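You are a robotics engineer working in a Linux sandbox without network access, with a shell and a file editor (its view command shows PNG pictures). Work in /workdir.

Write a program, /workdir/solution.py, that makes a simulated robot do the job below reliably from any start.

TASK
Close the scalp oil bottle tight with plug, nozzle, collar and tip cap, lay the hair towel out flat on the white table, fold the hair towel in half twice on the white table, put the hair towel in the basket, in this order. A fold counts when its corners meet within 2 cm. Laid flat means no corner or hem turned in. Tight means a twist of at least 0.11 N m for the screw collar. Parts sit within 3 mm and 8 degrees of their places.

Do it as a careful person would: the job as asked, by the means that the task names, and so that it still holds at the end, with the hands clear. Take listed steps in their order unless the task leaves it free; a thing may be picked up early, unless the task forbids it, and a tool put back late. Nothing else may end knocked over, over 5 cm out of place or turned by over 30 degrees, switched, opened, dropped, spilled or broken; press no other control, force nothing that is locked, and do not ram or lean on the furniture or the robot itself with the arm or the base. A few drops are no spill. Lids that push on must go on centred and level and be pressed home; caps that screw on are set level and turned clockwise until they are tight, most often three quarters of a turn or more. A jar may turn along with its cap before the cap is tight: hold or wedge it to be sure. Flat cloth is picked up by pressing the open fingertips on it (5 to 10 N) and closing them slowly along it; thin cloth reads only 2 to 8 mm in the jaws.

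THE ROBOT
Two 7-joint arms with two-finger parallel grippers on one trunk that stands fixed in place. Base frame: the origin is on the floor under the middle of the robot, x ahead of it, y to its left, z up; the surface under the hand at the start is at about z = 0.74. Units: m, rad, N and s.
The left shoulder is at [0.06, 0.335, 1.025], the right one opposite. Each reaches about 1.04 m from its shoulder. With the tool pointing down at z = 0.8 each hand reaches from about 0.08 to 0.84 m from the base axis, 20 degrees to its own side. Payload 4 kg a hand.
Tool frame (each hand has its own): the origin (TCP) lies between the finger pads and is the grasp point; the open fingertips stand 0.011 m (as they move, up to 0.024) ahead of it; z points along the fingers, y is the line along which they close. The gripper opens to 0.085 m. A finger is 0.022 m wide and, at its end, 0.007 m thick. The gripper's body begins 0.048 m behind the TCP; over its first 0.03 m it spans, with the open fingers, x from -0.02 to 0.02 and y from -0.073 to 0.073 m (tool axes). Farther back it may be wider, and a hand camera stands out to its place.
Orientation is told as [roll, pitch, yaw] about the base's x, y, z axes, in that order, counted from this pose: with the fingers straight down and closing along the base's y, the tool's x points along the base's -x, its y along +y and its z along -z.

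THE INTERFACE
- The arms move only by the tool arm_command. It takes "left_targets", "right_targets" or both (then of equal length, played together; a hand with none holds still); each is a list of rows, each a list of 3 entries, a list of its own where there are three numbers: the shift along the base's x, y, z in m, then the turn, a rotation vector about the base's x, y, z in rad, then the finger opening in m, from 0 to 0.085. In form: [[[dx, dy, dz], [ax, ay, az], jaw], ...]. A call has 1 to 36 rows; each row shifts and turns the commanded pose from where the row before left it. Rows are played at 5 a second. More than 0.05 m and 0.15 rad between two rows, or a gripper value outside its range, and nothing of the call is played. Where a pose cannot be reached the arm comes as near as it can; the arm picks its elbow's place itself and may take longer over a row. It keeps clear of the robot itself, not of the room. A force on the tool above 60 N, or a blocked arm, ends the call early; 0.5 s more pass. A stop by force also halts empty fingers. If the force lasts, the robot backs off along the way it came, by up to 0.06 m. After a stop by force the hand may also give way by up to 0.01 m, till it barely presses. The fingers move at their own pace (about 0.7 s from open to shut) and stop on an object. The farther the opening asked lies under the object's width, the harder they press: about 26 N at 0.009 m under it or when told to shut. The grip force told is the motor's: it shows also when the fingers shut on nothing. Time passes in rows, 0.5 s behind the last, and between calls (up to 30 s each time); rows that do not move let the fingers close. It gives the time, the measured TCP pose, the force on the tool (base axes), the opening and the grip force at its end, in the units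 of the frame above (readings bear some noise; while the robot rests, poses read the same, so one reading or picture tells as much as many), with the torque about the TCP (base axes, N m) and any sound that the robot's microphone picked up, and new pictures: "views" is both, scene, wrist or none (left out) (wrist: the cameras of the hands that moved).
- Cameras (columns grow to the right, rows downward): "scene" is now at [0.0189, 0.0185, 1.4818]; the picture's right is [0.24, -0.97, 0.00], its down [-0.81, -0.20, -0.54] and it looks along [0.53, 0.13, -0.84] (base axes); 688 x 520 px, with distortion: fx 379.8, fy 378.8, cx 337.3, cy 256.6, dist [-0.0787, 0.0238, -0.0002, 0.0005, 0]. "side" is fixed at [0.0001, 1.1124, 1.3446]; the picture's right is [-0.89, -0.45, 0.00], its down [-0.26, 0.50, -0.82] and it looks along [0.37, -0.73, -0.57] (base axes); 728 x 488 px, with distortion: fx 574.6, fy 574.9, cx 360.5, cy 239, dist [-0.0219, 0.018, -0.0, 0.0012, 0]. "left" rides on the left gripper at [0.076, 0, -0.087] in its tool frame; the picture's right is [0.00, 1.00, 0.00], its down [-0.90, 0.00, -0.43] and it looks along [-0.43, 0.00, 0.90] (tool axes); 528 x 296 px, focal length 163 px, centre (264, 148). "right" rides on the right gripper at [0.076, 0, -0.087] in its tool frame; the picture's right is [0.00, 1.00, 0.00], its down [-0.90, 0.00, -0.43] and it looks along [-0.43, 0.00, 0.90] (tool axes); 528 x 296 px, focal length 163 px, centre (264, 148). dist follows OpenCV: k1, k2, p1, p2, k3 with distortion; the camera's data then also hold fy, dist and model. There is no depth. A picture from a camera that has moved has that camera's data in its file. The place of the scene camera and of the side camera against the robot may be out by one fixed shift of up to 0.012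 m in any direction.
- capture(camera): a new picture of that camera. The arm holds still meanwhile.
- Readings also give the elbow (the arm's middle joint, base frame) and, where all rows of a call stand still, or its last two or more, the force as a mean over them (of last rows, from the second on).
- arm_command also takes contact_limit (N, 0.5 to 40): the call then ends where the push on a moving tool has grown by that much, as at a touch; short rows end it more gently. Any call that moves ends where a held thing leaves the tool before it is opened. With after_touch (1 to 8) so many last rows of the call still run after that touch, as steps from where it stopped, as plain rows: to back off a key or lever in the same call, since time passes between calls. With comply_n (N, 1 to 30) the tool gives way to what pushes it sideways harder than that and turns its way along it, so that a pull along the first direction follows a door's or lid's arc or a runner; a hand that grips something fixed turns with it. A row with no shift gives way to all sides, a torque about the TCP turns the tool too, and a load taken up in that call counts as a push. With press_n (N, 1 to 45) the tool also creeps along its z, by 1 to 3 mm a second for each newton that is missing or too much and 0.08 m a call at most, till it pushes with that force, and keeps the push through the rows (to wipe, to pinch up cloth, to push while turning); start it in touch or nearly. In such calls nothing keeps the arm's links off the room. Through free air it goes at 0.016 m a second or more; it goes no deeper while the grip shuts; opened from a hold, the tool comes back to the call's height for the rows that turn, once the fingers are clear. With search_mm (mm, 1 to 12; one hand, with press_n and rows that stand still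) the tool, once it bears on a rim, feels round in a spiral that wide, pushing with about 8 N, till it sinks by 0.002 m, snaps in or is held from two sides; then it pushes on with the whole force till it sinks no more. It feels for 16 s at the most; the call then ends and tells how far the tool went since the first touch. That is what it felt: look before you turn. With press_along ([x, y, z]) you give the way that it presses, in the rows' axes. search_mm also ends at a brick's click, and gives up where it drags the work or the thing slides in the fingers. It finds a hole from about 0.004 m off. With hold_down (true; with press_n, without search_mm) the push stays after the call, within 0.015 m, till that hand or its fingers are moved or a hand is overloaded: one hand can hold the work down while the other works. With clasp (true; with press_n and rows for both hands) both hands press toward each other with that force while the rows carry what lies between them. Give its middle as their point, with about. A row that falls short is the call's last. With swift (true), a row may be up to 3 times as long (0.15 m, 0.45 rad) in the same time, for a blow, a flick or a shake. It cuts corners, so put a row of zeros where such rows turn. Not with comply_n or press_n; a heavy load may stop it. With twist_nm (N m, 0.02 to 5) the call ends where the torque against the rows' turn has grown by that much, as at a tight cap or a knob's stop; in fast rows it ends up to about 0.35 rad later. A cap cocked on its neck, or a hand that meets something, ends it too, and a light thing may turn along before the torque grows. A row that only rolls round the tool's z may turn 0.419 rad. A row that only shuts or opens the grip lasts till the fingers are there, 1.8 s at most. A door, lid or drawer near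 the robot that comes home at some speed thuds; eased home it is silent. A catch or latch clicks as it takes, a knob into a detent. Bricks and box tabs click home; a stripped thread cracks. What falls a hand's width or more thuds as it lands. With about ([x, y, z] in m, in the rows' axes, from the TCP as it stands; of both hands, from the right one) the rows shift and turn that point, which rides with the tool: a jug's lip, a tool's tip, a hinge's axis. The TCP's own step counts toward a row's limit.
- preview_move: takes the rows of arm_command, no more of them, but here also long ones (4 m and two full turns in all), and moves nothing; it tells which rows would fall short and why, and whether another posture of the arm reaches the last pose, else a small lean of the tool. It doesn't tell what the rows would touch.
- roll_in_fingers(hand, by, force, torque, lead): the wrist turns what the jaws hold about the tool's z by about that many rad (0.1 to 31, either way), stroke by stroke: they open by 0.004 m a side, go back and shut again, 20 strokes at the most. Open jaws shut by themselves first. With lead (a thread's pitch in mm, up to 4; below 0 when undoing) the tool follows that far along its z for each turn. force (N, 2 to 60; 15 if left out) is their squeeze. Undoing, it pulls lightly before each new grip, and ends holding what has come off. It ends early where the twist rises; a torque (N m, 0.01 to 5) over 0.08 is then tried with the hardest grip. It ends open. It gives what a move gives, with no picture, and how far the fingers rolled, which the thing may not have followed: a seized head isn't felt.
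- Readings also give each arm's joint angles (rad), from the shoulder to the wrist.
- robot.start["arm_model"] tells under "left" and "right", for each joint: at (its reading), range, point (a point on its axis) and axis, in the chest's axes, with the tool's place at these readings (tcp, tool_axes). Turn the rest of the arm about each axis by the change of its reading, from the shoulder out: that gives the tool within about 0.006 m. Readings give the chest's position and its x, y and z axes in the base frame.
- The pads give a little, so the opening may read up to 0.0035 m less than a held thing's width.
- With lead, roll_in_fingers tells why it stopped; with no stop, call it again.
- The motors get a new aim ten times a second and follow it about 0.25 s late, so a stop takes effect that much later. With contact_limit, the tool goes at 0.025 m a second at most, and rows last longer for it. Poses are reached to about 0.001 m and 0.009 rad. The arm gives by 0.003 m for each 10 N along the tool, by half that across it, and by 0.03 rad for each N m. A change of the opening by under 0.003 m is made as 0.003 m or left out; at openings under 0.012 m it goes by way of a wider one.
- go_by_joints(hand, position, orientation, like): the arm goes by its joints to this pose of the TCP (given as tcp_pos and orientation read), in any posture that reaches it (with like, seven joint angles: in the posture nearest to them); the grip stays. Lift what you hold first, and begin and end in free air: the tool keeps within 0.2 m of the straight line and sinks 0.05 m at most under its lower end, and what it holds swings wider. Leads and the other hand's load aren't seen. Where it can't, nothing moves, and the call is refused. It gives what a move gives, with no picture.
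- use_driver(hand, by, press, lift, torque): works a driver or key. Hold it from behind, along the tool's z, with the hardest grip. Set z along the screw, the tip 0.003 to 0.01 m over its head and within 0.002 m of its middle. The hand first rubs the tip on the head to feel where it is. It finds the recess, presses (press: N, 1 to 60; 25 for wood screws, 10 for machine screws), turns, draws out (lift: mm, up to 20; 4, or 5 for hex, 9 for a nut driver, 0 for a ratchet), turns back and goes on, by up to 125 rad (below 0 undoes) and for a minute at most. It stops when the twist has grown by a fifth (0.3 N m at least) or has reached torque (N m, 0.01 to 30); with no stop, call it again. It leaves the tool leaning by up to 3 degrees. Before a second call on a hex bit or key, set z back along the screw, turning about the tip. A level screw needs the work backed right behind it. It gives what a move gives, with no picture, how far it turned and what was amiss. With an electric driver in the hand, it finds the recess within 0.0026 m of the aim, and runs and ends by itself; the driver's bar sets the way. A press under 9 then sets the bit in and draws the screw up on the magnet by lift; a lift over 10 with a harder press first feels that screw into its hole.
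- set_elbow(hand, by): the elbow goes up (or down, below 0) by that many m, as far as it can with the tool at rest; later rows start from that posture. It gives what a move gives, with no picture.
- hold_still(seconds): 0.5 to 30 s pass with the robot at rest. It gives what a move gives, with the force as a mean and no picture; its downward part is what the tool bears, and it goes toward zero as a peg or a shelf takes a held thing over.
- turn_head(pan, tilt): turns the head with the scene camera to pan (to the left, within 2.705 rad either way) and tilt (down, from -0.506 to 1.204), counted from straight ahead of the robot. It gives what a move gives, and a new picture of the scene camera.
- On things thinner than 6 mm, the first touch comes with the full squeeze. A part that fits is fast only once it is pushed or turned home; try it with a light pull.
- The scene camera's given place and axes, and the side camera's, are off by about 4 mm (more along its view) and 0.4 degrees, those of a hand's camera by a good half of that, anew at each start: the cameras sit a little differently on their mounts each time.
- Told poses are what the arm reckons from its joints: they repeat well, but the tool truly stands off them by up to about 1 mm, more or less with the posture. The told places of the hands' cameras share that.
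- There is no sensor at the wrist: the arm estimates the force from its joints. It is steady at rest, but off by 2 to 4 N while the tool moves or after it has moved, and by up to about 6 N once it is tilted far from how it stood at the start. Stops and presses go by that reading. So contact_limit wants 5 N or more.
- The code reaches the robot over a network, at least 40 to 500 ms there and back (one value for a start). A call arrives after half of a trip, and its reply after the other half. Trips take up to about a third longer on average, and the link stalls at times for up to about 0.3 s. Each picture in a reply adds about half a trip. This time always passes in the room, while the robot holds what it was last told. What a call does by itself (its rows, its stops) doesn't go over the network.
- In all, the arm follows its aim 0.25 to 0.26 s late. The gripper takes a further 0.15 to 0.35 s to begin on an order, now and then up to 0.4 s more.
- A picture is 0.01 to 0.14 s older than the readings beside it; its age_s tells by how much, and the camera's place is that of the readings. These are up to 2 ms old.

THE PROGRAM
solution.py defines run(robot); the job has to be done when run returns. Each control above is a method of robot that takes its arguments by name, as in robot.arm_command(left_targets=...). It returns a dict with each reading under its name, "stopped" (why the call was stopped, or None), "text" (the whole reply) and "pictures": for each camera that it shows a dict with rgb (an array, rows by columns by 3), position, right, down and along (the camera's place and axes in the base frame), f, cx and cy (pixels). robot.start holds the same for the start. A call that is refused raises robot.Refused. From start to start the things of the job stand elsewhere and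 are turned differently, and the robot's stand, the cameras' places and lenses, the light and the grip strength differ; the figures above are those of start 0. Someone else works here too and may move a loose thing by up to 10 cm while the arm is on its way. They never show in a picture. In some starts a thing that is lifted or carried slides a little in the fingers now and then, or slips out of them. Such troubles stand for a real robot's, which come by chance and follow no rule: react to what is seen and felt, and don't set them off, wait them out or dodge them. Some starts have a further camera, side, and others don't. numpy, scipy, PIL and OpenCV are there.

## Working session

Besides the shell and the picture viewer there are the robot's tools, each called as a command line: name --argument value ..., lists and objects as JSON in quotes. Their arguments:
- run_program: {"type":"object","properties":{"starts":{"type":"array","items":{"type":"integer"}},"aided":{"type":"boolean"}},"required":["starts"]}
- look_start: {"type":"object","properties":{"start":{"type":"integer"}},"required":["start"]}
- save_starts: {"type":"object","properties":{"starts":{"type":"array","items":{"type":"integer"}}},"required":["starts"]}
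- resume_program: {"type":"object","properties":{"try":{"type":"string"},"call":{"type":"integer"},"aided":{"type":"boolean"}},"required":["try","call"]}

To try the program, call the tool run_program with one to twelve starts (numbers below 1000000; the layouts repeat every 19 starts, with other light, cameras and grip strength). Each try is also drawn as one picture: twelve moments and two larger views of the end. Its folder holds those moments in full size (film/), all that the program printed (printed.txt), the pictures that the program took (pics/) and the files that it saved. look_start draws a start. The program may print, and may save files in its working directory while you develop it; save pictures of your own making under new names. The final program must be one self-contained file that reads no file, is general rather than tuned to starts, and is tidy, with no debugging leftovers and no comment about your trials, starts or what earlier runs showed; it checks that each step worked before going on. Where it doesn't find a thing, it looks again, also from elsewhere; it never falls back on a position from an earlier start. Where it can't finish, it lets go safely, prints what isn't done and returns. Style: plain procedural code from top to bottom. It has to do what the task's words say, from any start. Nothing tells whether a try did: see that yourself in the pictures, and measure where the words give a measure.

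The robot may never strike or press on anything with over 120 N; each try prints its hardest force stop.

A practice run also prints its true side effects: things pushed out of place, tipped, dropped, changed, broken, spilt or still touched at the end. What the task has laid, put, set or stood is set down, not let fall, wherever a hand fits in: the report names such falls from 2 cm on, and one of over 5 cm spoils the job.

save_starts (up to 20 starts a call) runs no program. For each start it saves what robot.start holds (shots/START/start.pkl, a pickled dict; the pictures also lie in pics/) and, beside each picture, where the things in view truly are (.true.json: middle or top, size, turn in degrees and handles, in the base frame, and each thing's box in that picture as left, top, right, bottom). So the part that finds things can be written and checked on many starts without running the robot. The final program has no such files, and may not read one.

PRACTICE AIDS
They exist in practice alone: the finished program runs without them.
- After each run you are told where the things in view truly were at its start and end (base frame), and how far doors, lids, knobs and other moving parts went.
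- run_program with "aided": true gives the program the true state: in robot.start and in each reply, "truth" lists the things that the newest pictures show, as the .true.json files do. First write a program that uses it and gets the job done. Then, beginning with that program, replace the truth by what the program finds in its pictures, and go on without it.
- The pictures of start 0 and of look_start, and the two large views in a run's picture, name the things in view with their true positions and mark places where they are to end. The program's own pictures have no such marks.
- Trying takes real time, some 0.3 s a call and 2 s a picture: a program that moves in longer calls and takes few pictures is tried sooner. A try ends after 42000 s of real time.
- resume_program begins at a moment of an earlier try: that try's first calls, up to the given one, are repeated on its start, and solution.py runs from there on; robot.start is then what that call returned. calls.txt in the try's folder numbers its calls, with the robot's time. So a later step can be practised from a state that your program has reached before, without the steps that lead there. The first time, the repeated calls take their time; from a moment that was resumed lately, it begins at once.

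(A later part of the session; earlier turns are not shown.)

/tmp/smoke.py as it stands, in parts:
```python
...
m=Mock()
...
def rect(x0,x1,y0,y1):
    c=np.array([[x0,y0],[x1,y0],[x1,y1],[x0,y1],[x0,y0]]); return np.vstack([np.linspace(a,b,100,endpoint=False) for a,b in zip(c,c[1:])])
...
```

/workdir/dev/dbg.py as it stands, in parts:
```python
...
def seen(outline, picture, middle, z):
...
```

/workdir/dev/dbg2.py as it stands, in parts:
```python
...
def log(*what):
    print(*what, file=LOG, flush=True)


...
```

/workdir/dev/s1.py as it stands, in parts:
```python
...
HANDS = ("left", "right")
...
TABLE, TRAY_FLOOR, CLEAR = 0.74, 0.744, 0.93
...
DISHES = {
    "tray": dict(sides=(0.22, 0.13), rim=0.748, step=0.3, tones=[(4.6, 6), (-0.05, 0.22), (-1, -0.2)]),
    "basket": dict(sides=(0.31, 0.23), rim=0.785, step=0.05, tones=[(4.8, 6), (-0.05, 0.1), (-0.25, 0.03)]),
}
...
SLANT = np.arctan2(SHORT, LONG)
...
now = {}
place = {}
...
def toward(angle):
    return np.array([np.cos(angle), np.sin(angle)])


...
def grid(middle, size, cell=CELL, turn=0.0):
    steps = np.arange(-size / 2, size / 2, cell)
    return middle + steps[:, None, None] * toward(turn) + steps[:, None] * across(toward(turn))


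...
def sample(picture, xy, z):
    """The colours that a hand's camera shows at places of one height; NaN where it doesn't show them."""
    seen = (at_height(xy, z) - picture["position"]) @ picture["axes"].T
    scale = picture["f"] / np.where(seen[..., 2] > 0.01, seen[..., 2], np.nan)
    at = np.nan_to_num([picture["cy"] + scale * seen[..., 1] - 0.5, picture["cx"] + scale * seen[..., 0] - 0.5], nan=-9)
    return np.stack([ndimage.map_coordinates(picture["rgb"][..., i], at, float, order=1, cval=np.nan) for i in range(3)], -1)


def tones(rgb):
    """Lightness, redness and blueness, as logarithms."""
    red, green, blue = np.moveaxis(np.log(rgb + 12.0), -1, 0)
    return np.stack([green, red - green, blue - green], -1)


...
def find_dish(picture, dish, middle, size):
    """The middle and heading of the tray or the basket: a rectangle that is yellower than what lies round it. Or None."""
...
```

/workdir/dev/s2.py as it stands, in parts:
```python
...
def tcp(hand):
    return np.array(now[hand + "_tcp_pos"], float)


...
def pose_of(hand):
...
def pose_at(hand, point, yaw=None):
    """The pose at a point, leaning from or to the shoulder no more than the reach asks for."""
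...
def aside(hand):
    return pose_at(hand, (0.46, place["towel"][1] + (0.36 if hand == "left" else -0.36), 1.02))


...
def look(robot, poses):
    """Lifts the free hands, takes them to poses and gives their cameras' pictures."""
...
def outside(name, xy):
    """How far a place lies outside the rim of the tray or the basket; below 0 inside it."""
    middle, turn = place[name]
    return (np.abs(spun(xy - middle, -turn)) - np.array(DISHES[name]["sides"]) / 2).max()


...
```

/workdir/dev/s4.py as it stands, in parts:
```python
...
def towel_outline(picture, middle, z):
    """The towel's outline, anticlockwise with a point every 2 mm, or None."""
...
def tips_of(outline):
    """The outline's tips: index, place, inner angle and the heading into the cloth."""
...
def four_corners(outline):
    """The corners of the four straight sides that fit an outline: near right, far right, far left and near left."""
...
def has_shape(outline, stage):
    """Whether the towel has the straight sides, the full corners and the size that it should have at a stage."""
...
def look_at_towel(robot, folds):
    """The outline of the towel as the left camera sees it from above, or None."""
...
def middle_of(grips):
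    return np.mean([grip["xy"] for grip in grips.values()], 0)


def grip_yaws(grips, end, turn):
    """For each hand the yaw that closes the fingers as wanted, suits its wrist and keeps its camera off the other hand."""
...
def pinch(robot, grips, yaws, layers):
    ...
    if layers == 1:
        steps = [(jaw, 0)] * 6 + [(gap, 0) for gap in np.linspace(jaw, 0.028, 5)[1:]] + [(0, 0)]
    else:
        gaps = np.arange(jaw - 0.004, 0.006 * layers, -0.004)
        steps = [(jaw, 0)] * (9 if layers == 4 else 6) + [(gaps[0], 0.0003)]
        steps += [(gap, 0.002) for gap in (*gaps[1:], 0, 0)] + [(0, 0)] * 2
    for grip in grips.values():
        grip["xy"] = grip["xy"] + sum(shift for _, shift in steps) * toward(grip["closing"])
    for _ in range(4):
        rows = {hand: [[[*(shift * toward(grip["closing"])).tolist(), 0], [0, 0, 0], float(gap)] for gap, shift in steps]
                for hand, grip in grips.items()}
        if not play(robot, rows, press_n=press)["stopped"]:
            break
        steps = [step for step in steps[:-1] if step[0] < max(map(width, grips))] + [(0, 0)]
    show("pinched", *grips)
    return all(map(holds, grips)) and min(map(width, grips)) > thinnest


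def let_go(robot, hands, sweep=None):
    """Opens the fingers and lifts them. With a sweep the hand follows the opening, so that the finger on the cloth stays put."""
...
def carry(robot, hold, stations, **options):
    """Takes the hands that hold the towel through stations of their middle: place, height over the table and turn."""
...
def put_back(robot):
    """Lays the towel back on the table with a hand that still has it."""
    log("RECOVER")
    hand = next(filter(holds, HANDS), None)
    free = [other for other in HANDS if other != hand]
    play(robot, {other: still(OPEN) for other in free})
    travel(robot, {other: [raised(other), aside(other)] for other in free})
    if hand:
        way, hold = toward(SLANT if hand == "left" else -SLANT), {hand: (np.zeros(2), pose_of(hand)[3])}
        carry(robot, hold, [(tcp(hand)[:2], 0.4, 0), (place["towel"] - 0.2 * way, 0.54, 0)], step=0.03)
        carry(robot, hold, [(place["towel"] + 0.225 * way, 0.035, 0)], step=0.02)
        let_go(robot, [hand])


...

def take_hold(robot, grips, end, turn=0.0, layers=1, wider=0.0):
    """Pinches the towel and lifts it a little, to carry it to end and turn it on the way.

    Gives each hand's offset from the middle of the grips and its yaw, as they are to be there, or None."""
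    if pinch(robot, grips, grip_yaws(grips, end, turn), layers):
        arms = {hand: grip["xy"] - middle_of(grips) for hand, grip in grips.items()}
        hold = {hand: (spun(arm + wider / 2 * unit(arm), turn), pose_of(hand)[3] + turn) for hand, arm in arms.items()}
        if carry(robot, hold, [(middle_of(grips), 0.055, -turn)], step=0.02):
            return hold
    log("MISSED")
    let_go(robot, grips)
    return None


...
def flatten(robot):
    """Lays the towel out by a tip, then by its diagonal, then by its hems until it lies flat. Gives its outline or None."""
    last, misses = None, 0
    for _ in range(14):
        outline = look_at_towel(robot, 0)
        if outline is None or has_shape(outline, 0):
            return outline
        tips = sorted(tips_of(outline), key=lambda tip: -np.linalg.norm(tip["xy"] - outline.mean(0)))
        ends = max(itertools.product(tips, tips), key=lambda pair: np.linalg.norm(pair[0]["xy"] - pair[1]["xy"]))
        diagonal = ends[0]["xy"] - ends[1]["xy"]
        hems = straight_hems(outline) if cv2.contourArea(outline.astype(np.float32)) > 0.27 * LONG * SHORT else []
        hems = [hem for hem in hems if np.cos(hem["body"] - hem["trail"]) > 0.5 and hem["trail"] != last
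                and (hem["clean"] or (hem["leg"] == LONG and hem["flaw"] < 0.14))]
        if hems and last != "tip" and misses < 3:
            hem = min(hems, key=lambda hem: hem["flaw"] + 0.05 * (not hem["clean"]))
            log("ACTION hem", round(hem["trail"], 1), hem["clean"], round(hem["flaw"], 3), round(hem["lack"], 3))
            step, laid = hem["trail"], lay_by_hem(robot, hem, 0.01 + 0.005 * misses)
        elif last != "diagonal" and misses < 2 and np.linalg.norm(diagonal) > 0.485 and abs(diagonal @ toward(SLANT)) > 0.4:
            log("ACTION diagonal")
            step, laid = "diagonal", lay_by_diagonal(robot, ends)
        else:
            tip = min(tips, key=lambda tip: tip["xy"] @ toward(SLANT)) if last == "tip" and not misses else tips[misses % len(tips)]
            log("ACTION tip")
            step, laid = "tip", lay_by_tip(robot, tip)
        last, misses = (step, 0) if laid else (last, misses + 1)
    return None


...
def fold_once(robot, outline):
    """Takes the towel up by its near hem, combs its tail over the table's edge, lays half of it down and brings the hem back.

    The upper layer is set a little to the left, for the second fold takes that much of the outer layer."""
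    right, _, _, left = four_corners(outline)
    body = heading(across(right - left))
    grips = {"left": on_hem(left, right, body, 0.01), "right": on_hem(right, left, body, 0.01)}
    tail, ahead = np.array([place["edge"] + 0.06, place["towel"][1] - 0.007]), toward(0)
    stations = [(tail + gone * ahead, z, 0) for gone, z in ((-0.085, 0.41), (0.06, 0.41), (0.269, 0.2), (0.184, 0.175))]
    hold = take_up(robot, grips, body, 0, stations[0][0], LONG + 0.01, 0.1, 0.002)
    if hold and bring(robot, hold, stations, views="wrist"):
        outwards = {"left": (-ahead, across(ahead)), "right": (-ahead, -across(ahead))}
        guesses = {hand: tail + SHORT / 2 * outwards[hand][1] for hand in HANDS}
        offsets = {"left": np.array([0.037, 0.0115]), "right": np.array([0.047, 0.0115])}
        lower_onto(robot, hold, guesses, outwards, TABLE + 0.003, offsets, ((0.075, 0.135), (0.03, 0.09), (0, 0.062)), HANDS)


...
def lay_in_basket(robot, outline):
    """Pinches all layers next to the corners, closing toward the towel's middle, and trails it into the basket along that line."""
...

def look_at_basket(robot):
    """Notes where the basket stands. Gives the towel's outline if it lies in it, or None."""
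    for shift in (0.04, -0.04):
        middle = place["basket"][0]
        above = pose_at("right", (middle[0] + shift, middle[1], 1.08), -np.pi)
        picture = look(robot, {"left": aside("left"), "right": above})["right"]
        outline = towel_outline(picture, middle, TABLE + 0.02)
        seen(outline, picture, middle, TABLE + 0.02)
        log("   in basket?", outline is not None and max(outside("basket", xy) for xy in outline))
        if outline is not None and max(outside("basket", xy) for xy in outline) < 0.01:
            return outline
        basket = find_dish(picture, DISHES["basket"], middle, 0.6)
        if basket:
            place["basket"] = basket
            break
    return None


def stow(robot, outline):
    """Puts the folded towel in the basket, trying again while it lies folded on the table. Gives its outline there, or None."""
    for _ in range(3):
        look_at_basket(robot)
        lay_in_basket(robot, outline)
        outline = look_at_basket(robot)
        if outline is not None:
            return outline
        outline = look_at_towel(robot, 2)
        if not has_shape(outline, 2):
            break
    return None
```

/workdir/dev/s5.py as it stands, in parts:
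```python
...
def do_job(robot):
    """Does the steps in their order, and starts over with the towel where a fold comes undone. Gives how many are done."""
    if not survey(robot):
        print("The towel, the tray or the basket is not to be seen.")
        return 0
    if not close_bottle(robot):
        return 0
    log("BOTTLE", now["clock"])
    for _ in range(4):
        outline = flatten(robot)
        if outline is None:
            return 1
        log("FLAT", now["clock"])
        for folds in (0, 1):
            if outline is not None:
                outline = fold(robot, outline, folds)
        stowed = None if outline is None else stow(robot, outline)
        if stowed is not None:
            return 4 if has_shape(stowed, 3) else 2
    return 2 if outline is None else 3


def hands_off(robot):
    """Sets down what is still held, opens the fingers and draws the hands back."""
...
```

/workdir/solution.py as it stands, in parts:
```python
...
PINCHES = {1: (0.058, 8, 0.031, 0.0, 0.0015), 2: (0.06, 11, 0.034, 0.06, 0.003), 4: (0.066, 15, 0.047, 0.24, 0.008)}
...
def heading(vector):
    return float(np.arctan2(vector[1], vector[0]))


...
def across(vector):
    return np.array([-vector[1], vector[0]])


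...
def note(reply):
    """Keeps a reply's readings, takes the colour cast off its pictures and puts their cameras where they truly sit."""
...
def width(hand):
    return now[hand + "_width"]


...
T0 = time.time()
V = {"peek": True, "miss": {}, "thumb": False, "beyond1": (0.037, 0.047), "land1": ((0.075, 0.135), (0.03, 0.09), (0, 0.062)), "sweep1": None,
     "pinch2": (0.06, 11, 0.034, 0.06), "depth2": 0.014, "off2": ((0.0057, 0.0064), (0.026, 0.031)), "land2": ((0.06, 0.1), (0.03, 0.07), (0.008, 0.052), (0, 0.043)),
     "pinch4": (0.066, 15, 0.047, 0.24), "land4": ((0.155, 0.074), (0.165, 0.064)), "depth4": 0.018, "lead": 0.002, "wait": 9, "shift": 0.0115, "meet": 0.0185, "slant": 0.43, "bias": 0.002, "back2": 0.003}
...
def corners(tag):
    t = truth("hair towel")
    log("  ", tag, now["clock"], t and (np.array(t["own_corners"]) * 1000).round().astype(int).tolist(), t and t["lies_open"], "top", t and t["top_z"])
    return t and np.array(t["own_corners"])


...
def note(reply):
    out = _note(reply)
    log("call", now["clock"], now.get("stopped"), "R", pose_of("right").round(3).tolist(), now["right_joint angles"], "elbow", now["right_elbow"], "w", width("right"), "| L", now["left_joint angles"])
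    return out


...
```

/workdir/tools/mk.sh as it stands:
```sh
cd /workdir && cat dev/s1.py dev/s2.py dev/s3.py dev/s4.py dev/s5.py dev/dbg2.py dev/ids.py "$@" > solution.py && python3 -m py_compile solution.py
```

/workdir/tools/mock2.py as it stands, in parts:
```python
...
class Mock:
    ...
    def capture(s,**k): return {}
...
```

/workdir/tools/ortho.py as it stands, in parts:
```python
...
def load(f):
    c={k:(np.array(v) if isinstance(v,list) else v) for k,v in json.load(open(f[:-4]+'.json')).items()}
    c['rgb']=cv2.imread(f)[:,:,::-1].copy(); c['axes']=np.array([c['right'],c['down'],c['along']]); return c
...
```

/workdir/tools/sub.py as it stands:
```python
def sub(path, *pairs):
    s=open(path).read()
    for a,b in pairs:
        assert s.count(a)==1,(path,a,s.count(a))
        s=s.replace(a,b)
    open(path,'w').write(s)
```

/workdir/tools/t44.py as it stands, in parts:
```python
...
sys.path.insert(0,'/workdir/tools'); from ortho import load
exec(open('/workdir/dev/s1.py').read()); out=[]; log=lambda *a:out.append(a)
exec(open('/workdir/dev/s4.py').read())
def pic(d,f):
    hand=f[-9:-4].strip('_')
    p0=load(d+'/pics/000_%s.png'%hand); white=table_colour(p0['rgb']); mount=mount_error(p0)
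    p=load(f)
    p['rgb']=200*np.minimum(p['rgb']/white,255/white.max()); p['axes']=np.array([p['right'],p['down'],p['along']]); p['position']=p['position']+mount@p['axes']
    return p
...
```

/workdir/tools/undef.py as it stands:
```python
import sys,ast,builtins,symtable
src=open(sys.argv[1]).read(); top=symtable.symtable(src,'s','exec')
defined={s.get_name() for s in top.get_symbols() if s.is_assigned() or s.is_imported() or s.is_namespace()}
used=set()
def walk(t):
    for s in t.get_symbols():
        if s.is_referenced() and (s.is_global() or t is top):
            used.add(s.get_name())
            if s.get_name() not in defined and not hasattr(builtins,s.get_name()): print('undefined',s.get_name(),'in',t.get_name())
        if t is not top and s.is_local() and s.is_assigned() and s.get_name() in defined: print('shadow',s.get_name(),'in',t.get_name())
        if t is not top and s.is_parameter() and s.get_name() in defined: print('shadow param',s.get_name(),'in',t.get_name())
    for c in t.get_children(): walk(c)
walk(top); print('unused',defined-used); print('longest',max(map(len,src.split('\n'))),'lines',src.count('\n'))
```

View /workdir/v/a.png

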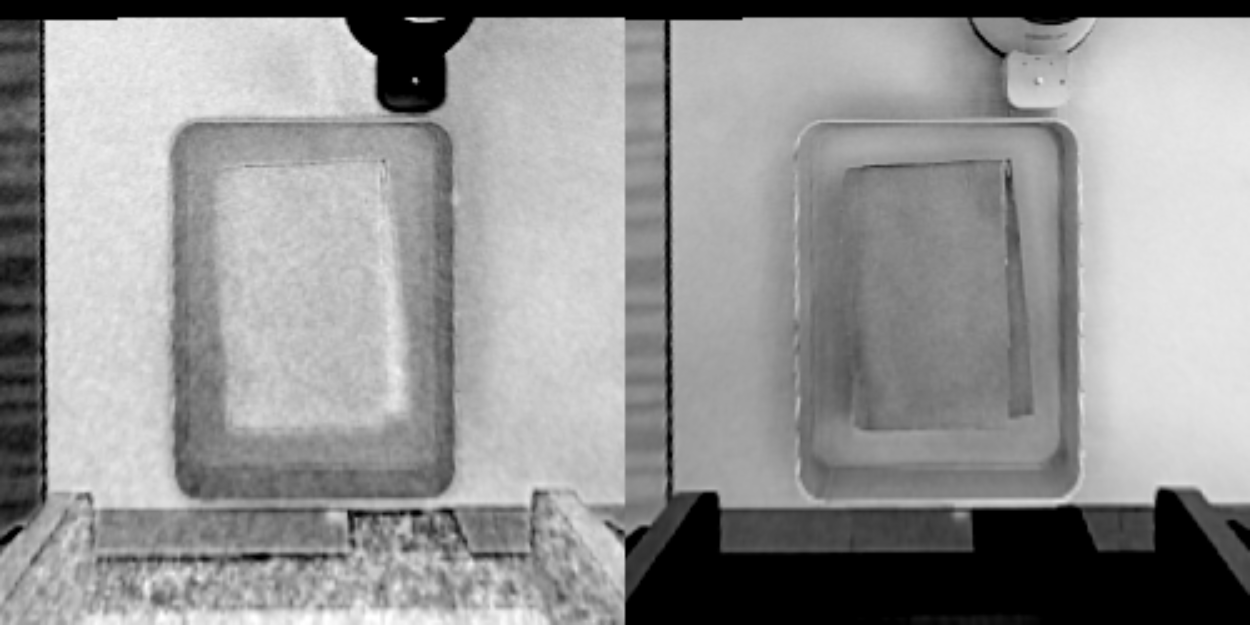

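```bash
cd /workdir; cat > /tmp/t.py <<'EOF'
import sys; sys.argv=['x']
exec(open('tools/t44.py').read().split("if __name__")[0])
LAY=json.load(open('tools/layouts.json'))
from multiprocessing import Pool
def one(d):
    s=int(d.split('start')[1]); true=np.array(LAY[str(s%19)]['towel basket']['top'][:2]); lines=[]; n=0
    for f in sorted(glob.glob(d+'/pics/*_right.png'))[1:]:
        j=json.load(open(f[:-3]+'json')); z=j['position'][2]
        if (1.15<z<1.175 or (z>1.2 and n==0)) and n<3:
            n+=1; p=pic(d,f); m=true+([.03,.03] if z>1.2 else 0); r=[]
            for t in (DISHES['basket']['tones'],[(4.6,6),(-1.5,.1),(-.25,.06)]):
                b=find_dish(p,dict(DISHES['basket'],tones=t),m,.64); r.append((b and ((b[0]-true)*1000).round().astype(int).tolist(),float(out[-1][-1])))
            lines.append(str(r))
    return d[-3:]+' '+' '.join(lines)
with Pool(4) as P: print('\n'.join(P.map(one,sorted(glob.glob('runs/06[134]_start*')))))
EOF
nproc; python3 /tmp/t.py
```

```text
2
200 [([2, 2], 0.87), ([2, 2], 0.87)] [([8, 0], 0.74), ([8, 0], 0.75)] [(None, 0.42), ([-4, 0], 0.61)]
201 [([6, -2], 0.84), ([6, -2], 0.85)]
202 [([3, 1], 0.8), ([3, 1], 0.81)] [([0, 0], 0.76), ([0, 0], 0.76)] [(None, 0.42), ([0, 0], 0.75)]
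203 [([0, 0], 0.73), ([-1, 5], 0.73)] [([-4, 8], 0.69), ([-4, 8], 0.69)] [(None, 0.42), ([0, 0], 0.79)]
204 [([-3, -1], 0.63), ([-3, -1], 0.63)] [([8, 0], 0.85), ([8, 0], 0.85)] [(None, 0.42), ([8, 0], 0.82)]
205 [([1, -1], 0.78), ([1, -1], 0.78)] [([8, 0], 0.77), ([8, 0], 0.77)] [(None, 0.42), ([8, 0], 0.74)]
206 [([6, -2], 0.83), ([6, -2], 0.84)] [([0, 0], 0.75), ([4, 0], 0.78)] [(None, 0.42), ([0, 0], 0.71)]
207 [([-2, 2], 0.59), ([-2, 2], 0.59)] [([4, 0], 0.78), ([4, 0], 0.78)] [(None, 0.42), ([0, 0], 0.73)]
208 [([2, -2], 0.84), ([2, -2], 0.84)] [([8, 0], 0.78), ([8, 0], 0.78)] [(None, 0.42), ([8, 0], 0.7)]
209 [([5, -1], 0.89), ([2, -2], 0.89)] [([8, 0], 0.79), ([8, 0], 0.79)] [(None, 0.42), ([8, 0], 0.69)]
210 [([2, 2], 0.86), ([2, 2], 0.86)] [([8, 0], 0.73), ([8, 0], 0.73)] [(None, 0.42), ([8, 0], 0.71)]
211 [([6, -2], 0.79), ([5, -1], 0.85)] [([8, -4], 0.76), ([8, 0], 0.79)] [(None, 0.42), ([8, -4], 0.56)]
135 [([6, 2], 0.82), ([6, 2], 0.82)]
136 [([5, -5], 0.61), ([5, -5], 0.61)]
137 [([2, -2], 0.84), ([2, -2], 0.84)]
138 [([2, -6], 0.71), ([2, -6], 0.71)]
139 [([2, -2], 0.79), ([2, -2], 0.79)]
140 [([7, -3], 0.83), ([7, -3], 0.84)]
141 [([2, -2], 0.89), ([2, -2], 0.89)]
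142 [([5, -1], 0.89), ([5, -1], 0.89)]
143 [([2, -2], 0.77), ([2, -2], 0.77)]
144 [([2, 2], 0.89), ([2, 2], 0.89)]
145 [([0, -4], 0.64), ([0, -4], 0.64)]
146 [([-5, -3], 0.82), ([-5, -3], 0.82)]
153 [([2, -2], 0.88), ([2, -2], 0.89)]
154 [([6, -2], 0.8), ([6, -2], 0.81)]
155 [([2, 2], 0.9), ([2, 2], 0.9)]
157 [([2, -2], 0.7), ([2, -2], 0.7)]
159 [([2, -2], 0.77), ([1, -1], 0.79)]
163 [([2, -2], 0.85), ([2, -2], 0.86)]
166 [([-2, -2], 0.59), ([-2, -2], 0.59)]
167 [([2, -2], 0.78), ([2, -2], 0.79)]
172 [([2, 2], 0.88), ([2, 2], 0.88)]
182 [([2, 2], 0.87), ([2, 2], 0.87)]
```

```bash
cd /workdir; cat > /tmp/e.py <<'EOF'
exec(open('tools/sub.py').read())
sub('dev/s1.py',('''tones=[(4.8, 6), (-0.05, 0.1), (-0.25, 0.03)])''','''tones=[(4.6, 6), (-1.5, 0.1), (-0.25, 0.06)])'''))
sub('dev/s4.py',
('''        way, hold = toward(SLANT if hand == "left" else -SLANT), {hand: (np.zeros(2), pose_of(hand)[3])}
        carry(robot, hold, [(tcp(hand)[:2], 0.4, 0), (place["towel"] - 0.2 * way, 0.54, 0)], step=0.03)
        carry(robot, hold, [(place["towel"] + 0.225 * way, 0.035, 0)], step=0.02)
''','''        way, hold = toward(SLANT if hand == "left" else -0.3), {hand: (np.zeros(2), pose_of(hand)[3])}
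        carry(robot, hold, [(tcp(hand)[:2], 0.54, 0), (place["towel"] - 0.2 * way, 0.54, 0)], step=0.03)
        carry(robot, hold, [(place["towel"] + 0.18 * way, 0.035, 0)], step=0.02)
'''),
('''def take_hold(robot, grips, end, turn=0.0, layers=1, wider=0.0):''',
'''def left_behind(hand, grip):
    """Whether a layer has stayed on the table behind the outer finger."""
    patch = grid(tcp(hand)[:2] - 0.027 * toward(grip["closing"]), 0.016, turn=grip["closing"])
    log("   behind", hand, np.mean(tones(sample(now["pictures"][hand], patch, TABLE + 0.003))[..., 1] < -0.18))
    return np.mean(tones(sample(now["pictures"][hand], patch, TABLE + 0.003))[..., 1] < -0.18) > 0.3


def take_hold(robot, grips, end, turn=0.0, layers=1, wider=0.0):'''),
('''        if carry(robot, hold, [(middle_of(grips), 0.055, -turn)], step=0.02):
            return hold
    log("MISSED")
    let_go(robot, grips)
    return None
''','''        lifted = carry(robot, hold, [(middle_of(grips), 0.055, -turn)], step=0.02, views="wrist" if layers > 1 else "none")
        if lifted and (layers == 1 or not any(left_behind(hand, grip) for hand, grip in grips.items())):
            return hold
    log("MISSED")
    let_go(robot, grips, -toward(grips["right"]["closing"]) if layers > 1 else None)
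    return None
'''),
('''    for _ in range(14):
        outline = look_at_towel(robot, 0)''','''    for _ in range(30):
        outline = look_at_towel(robot, 0)'''))
s=open('dev/s4.py').read()
s=s[:s.index('def look_at_basket')]+'''def look_at_basket(robot):
    """Notes where the basket stands. Gives the towel's outline if some of it lies in the basket, or None."""
    for shift in (0.04, -0.04):
        middle = place["basket"][0]
        above = pose_at("right", (middle[0] + shift, middle[1], 1.08), -np.pi)
        picture = look(robot, {"left": aside("left"), "right": above})["right"]
        basket = find_dish(picture, DISHES["basket"], middle, 0.6)
        if basket:
            place["basket"] = basket
            break
    outline = towel_outline(picture, middle, TABLE + 0.02)
    seen(outline, picture, middle, TABLE + 0.02)
    log("   in basket?", outline is not None and max(outside("basket", xy) for xy in outline))
    return outline if outline is not None and min(outside("basket", xy) for xy in outline) < 0 else None


def stow(robot, outline):
    """Puts the folded towel in the basket, trying again while it lies folded on the table. Gives its outline there, or None."""
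    for _ in range(4):
        look_at_basket(robot)
        lay_in_basket(robot, outline)
        outline = look_at_basket(robot)
        if outline is not None:
            return outline
        outline = look_at_towel(robot, 2)
        if not has_shape(outline, 2):
            break
    return None


def take_out(robot, outline):
    """Takes the towel out of the basket, by a tip that lies clear of its walls or else by its middle. Gives whether it is out."""
    for misses in range(6):
        tips = sorted(tips_of(outline), key=lambda tip: -np.linalg.norm(tip["xy"] - outline.mean(0)))
        spots = [*map(at_tip, tips), {"xy": outline.mean(0), "closing": 0.0}]
        clear = [grip for grip in spots if abs(outside("basket", grip["xy"])) > 0.045] or spots[-1:]
        log("TAKE OUT", len(clear))
        if take_hold(robot, {"right": clear[misses % len(clear)]}, place["towel"]):
            put_back(robot)
        outline = look_at_basket(robot)
        if outline is None:
            return True
    return False
'''
open('dev/s4.py','w').write(s)
sub('dev/s5.py',('''    for _ in range(4):
        outline = flatten(robot)''','''    for tries_left in (4, 3, 2, 1, 0):
        outline = flatten(robot)'''),
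('''        if stowed is not None:
            return 4 if has_shape(stowed, 3) else 2
''','''        if stowed is not None:
            if has_shape(stowed, 3) and max(outside("basket", xy) for xy in stowed) < 0.01:
                return 4
            if not (tries_left and take_out(robot, stowed)):
                return 2
'''))
EOF
python3 /tmp/e.py; grep -n "def let_go" -A16 dev/s4.py
```

```text
203:def let_go(robot, hands, sweep=None):
204-    """Opens the fingers and lifts them. With a sweep the hand follows the opening, so that the finger on the cloth stays put."""
205-    if sweep is None:
206-        play(robot, {hand: still(0.058) for hand in hands})
207-    else:
208-        gaps = np.arange(max(map(width, hands)) + 0.004, 0.05, 0.004)
209-        rows = {}
210-        for hand in hands:
211-            here = pose_of(hand)
212-            shifts = [[*(0.002 * i * sweep), tips_ahead(gap) - tips_ahead(0)] for i, gap in enumerate(gaps)]
213-            poses = [here] + [pose_at(hand, here[:3] + shift, here[3]) for shift in shifts]
214-            rows[hand] = [row(a, b, gap) for a, b, gap in zip(poses, poses[1:], gaps)]
215-        play(robot, rows)
216-    travel(robot, {hand: [pose_at(hand, tcp(hand) + [0, 0, 0.1], pose_of(hand)[3])] for hand in hands}, step=0.03)
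217-
218-
219-def carry(robot, hold, stations, **options):
```

```bash
cd /workdir; cat > /tmp/e.py <<'EOF'
exec(open('tools/sub.py').read())
sub('dev/s4.py',
('''    if pinch(robot, grips, grip_yaws(grips, end, turn), layers):
        arms''','''    sweep = None
    if pinch(robot, grips, grip_yaws(grips, end, turn), layers):
        arms'''),
('''        lifted = carry(robot, hold, [(middle_of(grips), 0.055, -turn)], step=0.02, views="wrist" if layers > 1 else "none")
        if lifted and (layers == 1 or not any(left_behind(hand, grip) for hand, grip in grips.items())):
            return hold
    log("MISSED")
    let_go(robot, grips, -toward(grips["right"]["closing"]) if layers > 1 else None)
''','''        if carry(robot, hold, [(middle_of(grips), 0.055, -turn)], step=0.02, views="wrist" if layers > 1 else "none"):
            if layers == 1 or not any([left_behind(hand, grip) for hand, grip in grips.items()]):
                return hold
            sweep = -toward(grips["right"]["closing"])
    log("MISSED")
    let_go(robot, grips, sweep)
'''),
('''    right, _, _, left = four_corners(outline)
    body, (middle, turn), slant, bite = heading(across(right - left)), place["basket"], 0.43, 0.018
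''','''    right, _, _, left = four_corners(outline)
    body, (middle, turn), slant, bite = heading(across(right - left)), place["basket"], 0.43, V["bite"]
'''))
EOF
python3 /tmp/e.py
cat > dev/rz.py <<'EOF'


_job, _pinch, _let_go, _meet, _behind, _stow, _shape = do_job, pinch, let_go, corners_meet, left_behind, stow, has_shape
KINDS = {"A": (0.018, 0.24), "B": (0.023, 0.24), "D": (0.018, 0.16), "E": (0.018, 0.3)}


def close_bottle(robot):
    return True


def glance(robot, tag):
    if V.get("late"):
        note(robot.capture(camera="right"))
        corners("%s %s tcp %s w %s" % (tag, V["late"], (tcp("right") * 1000).round().tolist(), width("right")))


def pinch(robot, grips, yaws, layers):
    V["late"] = {1: None, 2: None, 4: "S" + V["kind"] + "c" * V["cycle"]}[layers]
    out = _pinch(robot, grips, yaws, layers)
    glance(robot, "PINCHED")
    return out


def let_go(robot, hands, sweep=None):
    _let_go(robot, hands, sweep)
    if not V["cycle"]:
        glance(robot, "LEFT")


def corners_meet(robot, outline):
    log("MEET", _meet(robot, outline))
    return True


def left_behind(hand, grip):
    return _behind(hand, grip) or V["cycle"]


def kind(k):
    V.update(kind=k, bite=KINDS[k][0])
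    PINCHES[4] = (0.066, 15, 0.047, KINDS[k][1], 0.008)


def stow(robot, outline):
    V["stows"] += 1
    if V["stows"] == 1:
        V["cycle"] = True
        for k in V["order"][:-1]:
            kind(k)
            look(robot, {"left": aside("left")})
            lay_in_basket(robot, outline)
            outline = look_at_towel(robot, 2)
            if not has_shape(outline, 2):
                log("CYCLE SPOILT")
                break
        V["cycle"] = False
    kind(V["order"][-1])
    return _stow(robot, outline)


def has_shape(outline, stage):
    good = _shape(outline, stage)
    if stage == 3:
        log("STOWED", good, now["clock"], round(time.time() - T0))
    return good and not (stage == 3 and V["stows"] == 1)


def do_job(robot):
    k = int(now_start(robot)) % 4
    V.update(cap=6600, peek=False, stows=0, cycle=False, order=("ABEDA", "BEADB", "EABDA", "BAEDB")[k])
    kind("A")
    log("START", k)
    try:
        return _job(robot)
    except TimeoutError:
        log("CAP")
        return 0


def now_start(robot):
    return robot.start["pictures"]["left"]["rgb"][:20, :20].sum()
EOF
sh tools/mk.sh dev/rz.py; python3 tools/undef.py solution.py; cat tools/smoke.py | head -60
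```

```text
shadow seen in misfit
shadow seen in sample
shadow param count in still
shadow count in play
shadow seen in hold_bottle
shadow count in tips_of
shadow corners in has_shape
unused {'known', 'start_id', 'run'}
longest 411 lines 1415
# kinematic smoke test of the changed functions, with vision stubbed
exec(open('/workdir/solution.py').read())
import pickle,json
class Mock:
    class Refused(Exception): pass
    def __init__(s):
        s.start=pickle.load(open('/workdir/shots/134/start.pkl','rb')); s.r={k:v for k,v in s.start.items() if k!='pictures'}; s.w=.006
    def arm_command(s,views=None,**k):
        for h in HANDS:
            rows=k.get(h+'_targets')
            if not rows: continue
            p=np.array(s.r[h+'_tcp_pos'],float); R=Rotation.from_euler('xyz',s.r[h+'_orientation'])
            j=list(s.r[h+'_joint angles']); y0=pose_of(h)[3]-easy_yaw(h,p)
            for d,a,jaw in rows:
                json.dumps([d,a,jaw]); assert np.linalg.norm(d)<=.05 and np.linalg.norm(a)<=.15,(d,a)
                e=easy_yaw(h,p); p=p+d; R=Rotation.from_rotvec(a)*R; y0+=a[2]-(easy_yaw(h,p)-e)
            j[6]=y0*(-1 if h=='left' else 1); j[1]=.4; j[2]=0
            s.r.update({h+'_tcp_pos':p.tolist(),h+'_orientation':R.as_euler('xyz').tolist(),h+'_width':max(jaw,s.w),h+'_joint angles':j})
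        s.r.update(stopped=None,text='snap rose to the torque'); return dict(s.r,pictures=s.start['pictures'] if views=='wrist' else {})
    def roll_in_fingers(s,**k): return dict(s.r)
m=Mock()
for h in HANDS: whites[h],mounts[h]=table_colour(m.start['pictures'][h]['rgb']),np.zeros(3)
note(m.start); b=np.array([.495,-.288]); place.update(edge=.305,basket=(b,0.),towel=b+[.06,.327],tray=(np.array([.436,.371]),0.),heap=np.array([[.5,.1]]*30),yaw=-5.2,bottle=np.array([.496,.367]),plug=np.array([.43,.4]),nozzle=None,collar=None,cap=None)
corner_seen=lambda p,g,*a:g
def rect(x0,x1,y0,y1):
    c=np.array([[x0,y0],[x1,y0],[x1,y1],[x0,y1],[x0,y0]]); return np.vstack([np.linspace(a,b,100,endpoint=False) for a,b in zip(c,c[1:])])
_loc=locate; locate=lambda r,n:-5.2; m.w=.042; print('carry',carry_bottle(m,'bottle',np.array([.375,.242])),tcp('left').round(3)); print(top_is(m,'bottle'),clear_yaw('plug')); 
m.w=.006; look(m,{h:aside(h) for h in HANDS}); fold_once(m,rect(.33,.78,-.11,.19)); print(tcp('left').round(3),tcp('right').round(3))
fold_twice(m,rect(.35,.575,-.11,.19)); print(tcp('left').round(3),tcp('right').round(3))
m.w=.013; o=rect(.35,.575,.04,.195); print(has_shape(o,2),has_shape(o,3)); print(stow(m,o),tcp('right').round(3)); hands_off(m)
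```

```bash
cd /workdir; cat >> tools/smoke.py <<'EOF'
look(m,{h:aside(h) for h in HANDS}); m.w=.006; print('take out',take_out(m,rect(.38,.6,-.36,-.21)),tcp('right').round(3))
EOF
sed -i 's/^m=Mock()/Mock.capture=lambda s,camera:dict(s.r,pictures=s.start["pictures"]); Mock.go_by_joints=lambda s,**k:dict(s.r); m=Mock()\nif "V" in globals(): V.update(peek=False,stows=0,cycle=False,order="ABEDA",kind="A",bite=.018)/' tools/smoke.py; cd /tmp && python3 /workdir/tools/smoke.py; grep -c . /tmp/log.txt; grep -E "behind|TAKE|RECOV|MISSED" /tmp/log.txt | head -20
```

```text
carry True [0.375 0.242 0.93 ]
False -5.2
[0.402 0.167 0.902] [ 0.412 -0.08   0.902]
[0.545 0.17  0.88 ] [0.374 0.17  0.88 ]
True True
None [ 0.46  -0.321  1.02 ]
take out True [ 0.527 -0.276  1.08 ]
65
   behind left 0.0
   behind right 0.0
   behind right 0.0
MISSED
   behind right 0.9375
MISSED
TAKE OUT 5
RECOVER
```

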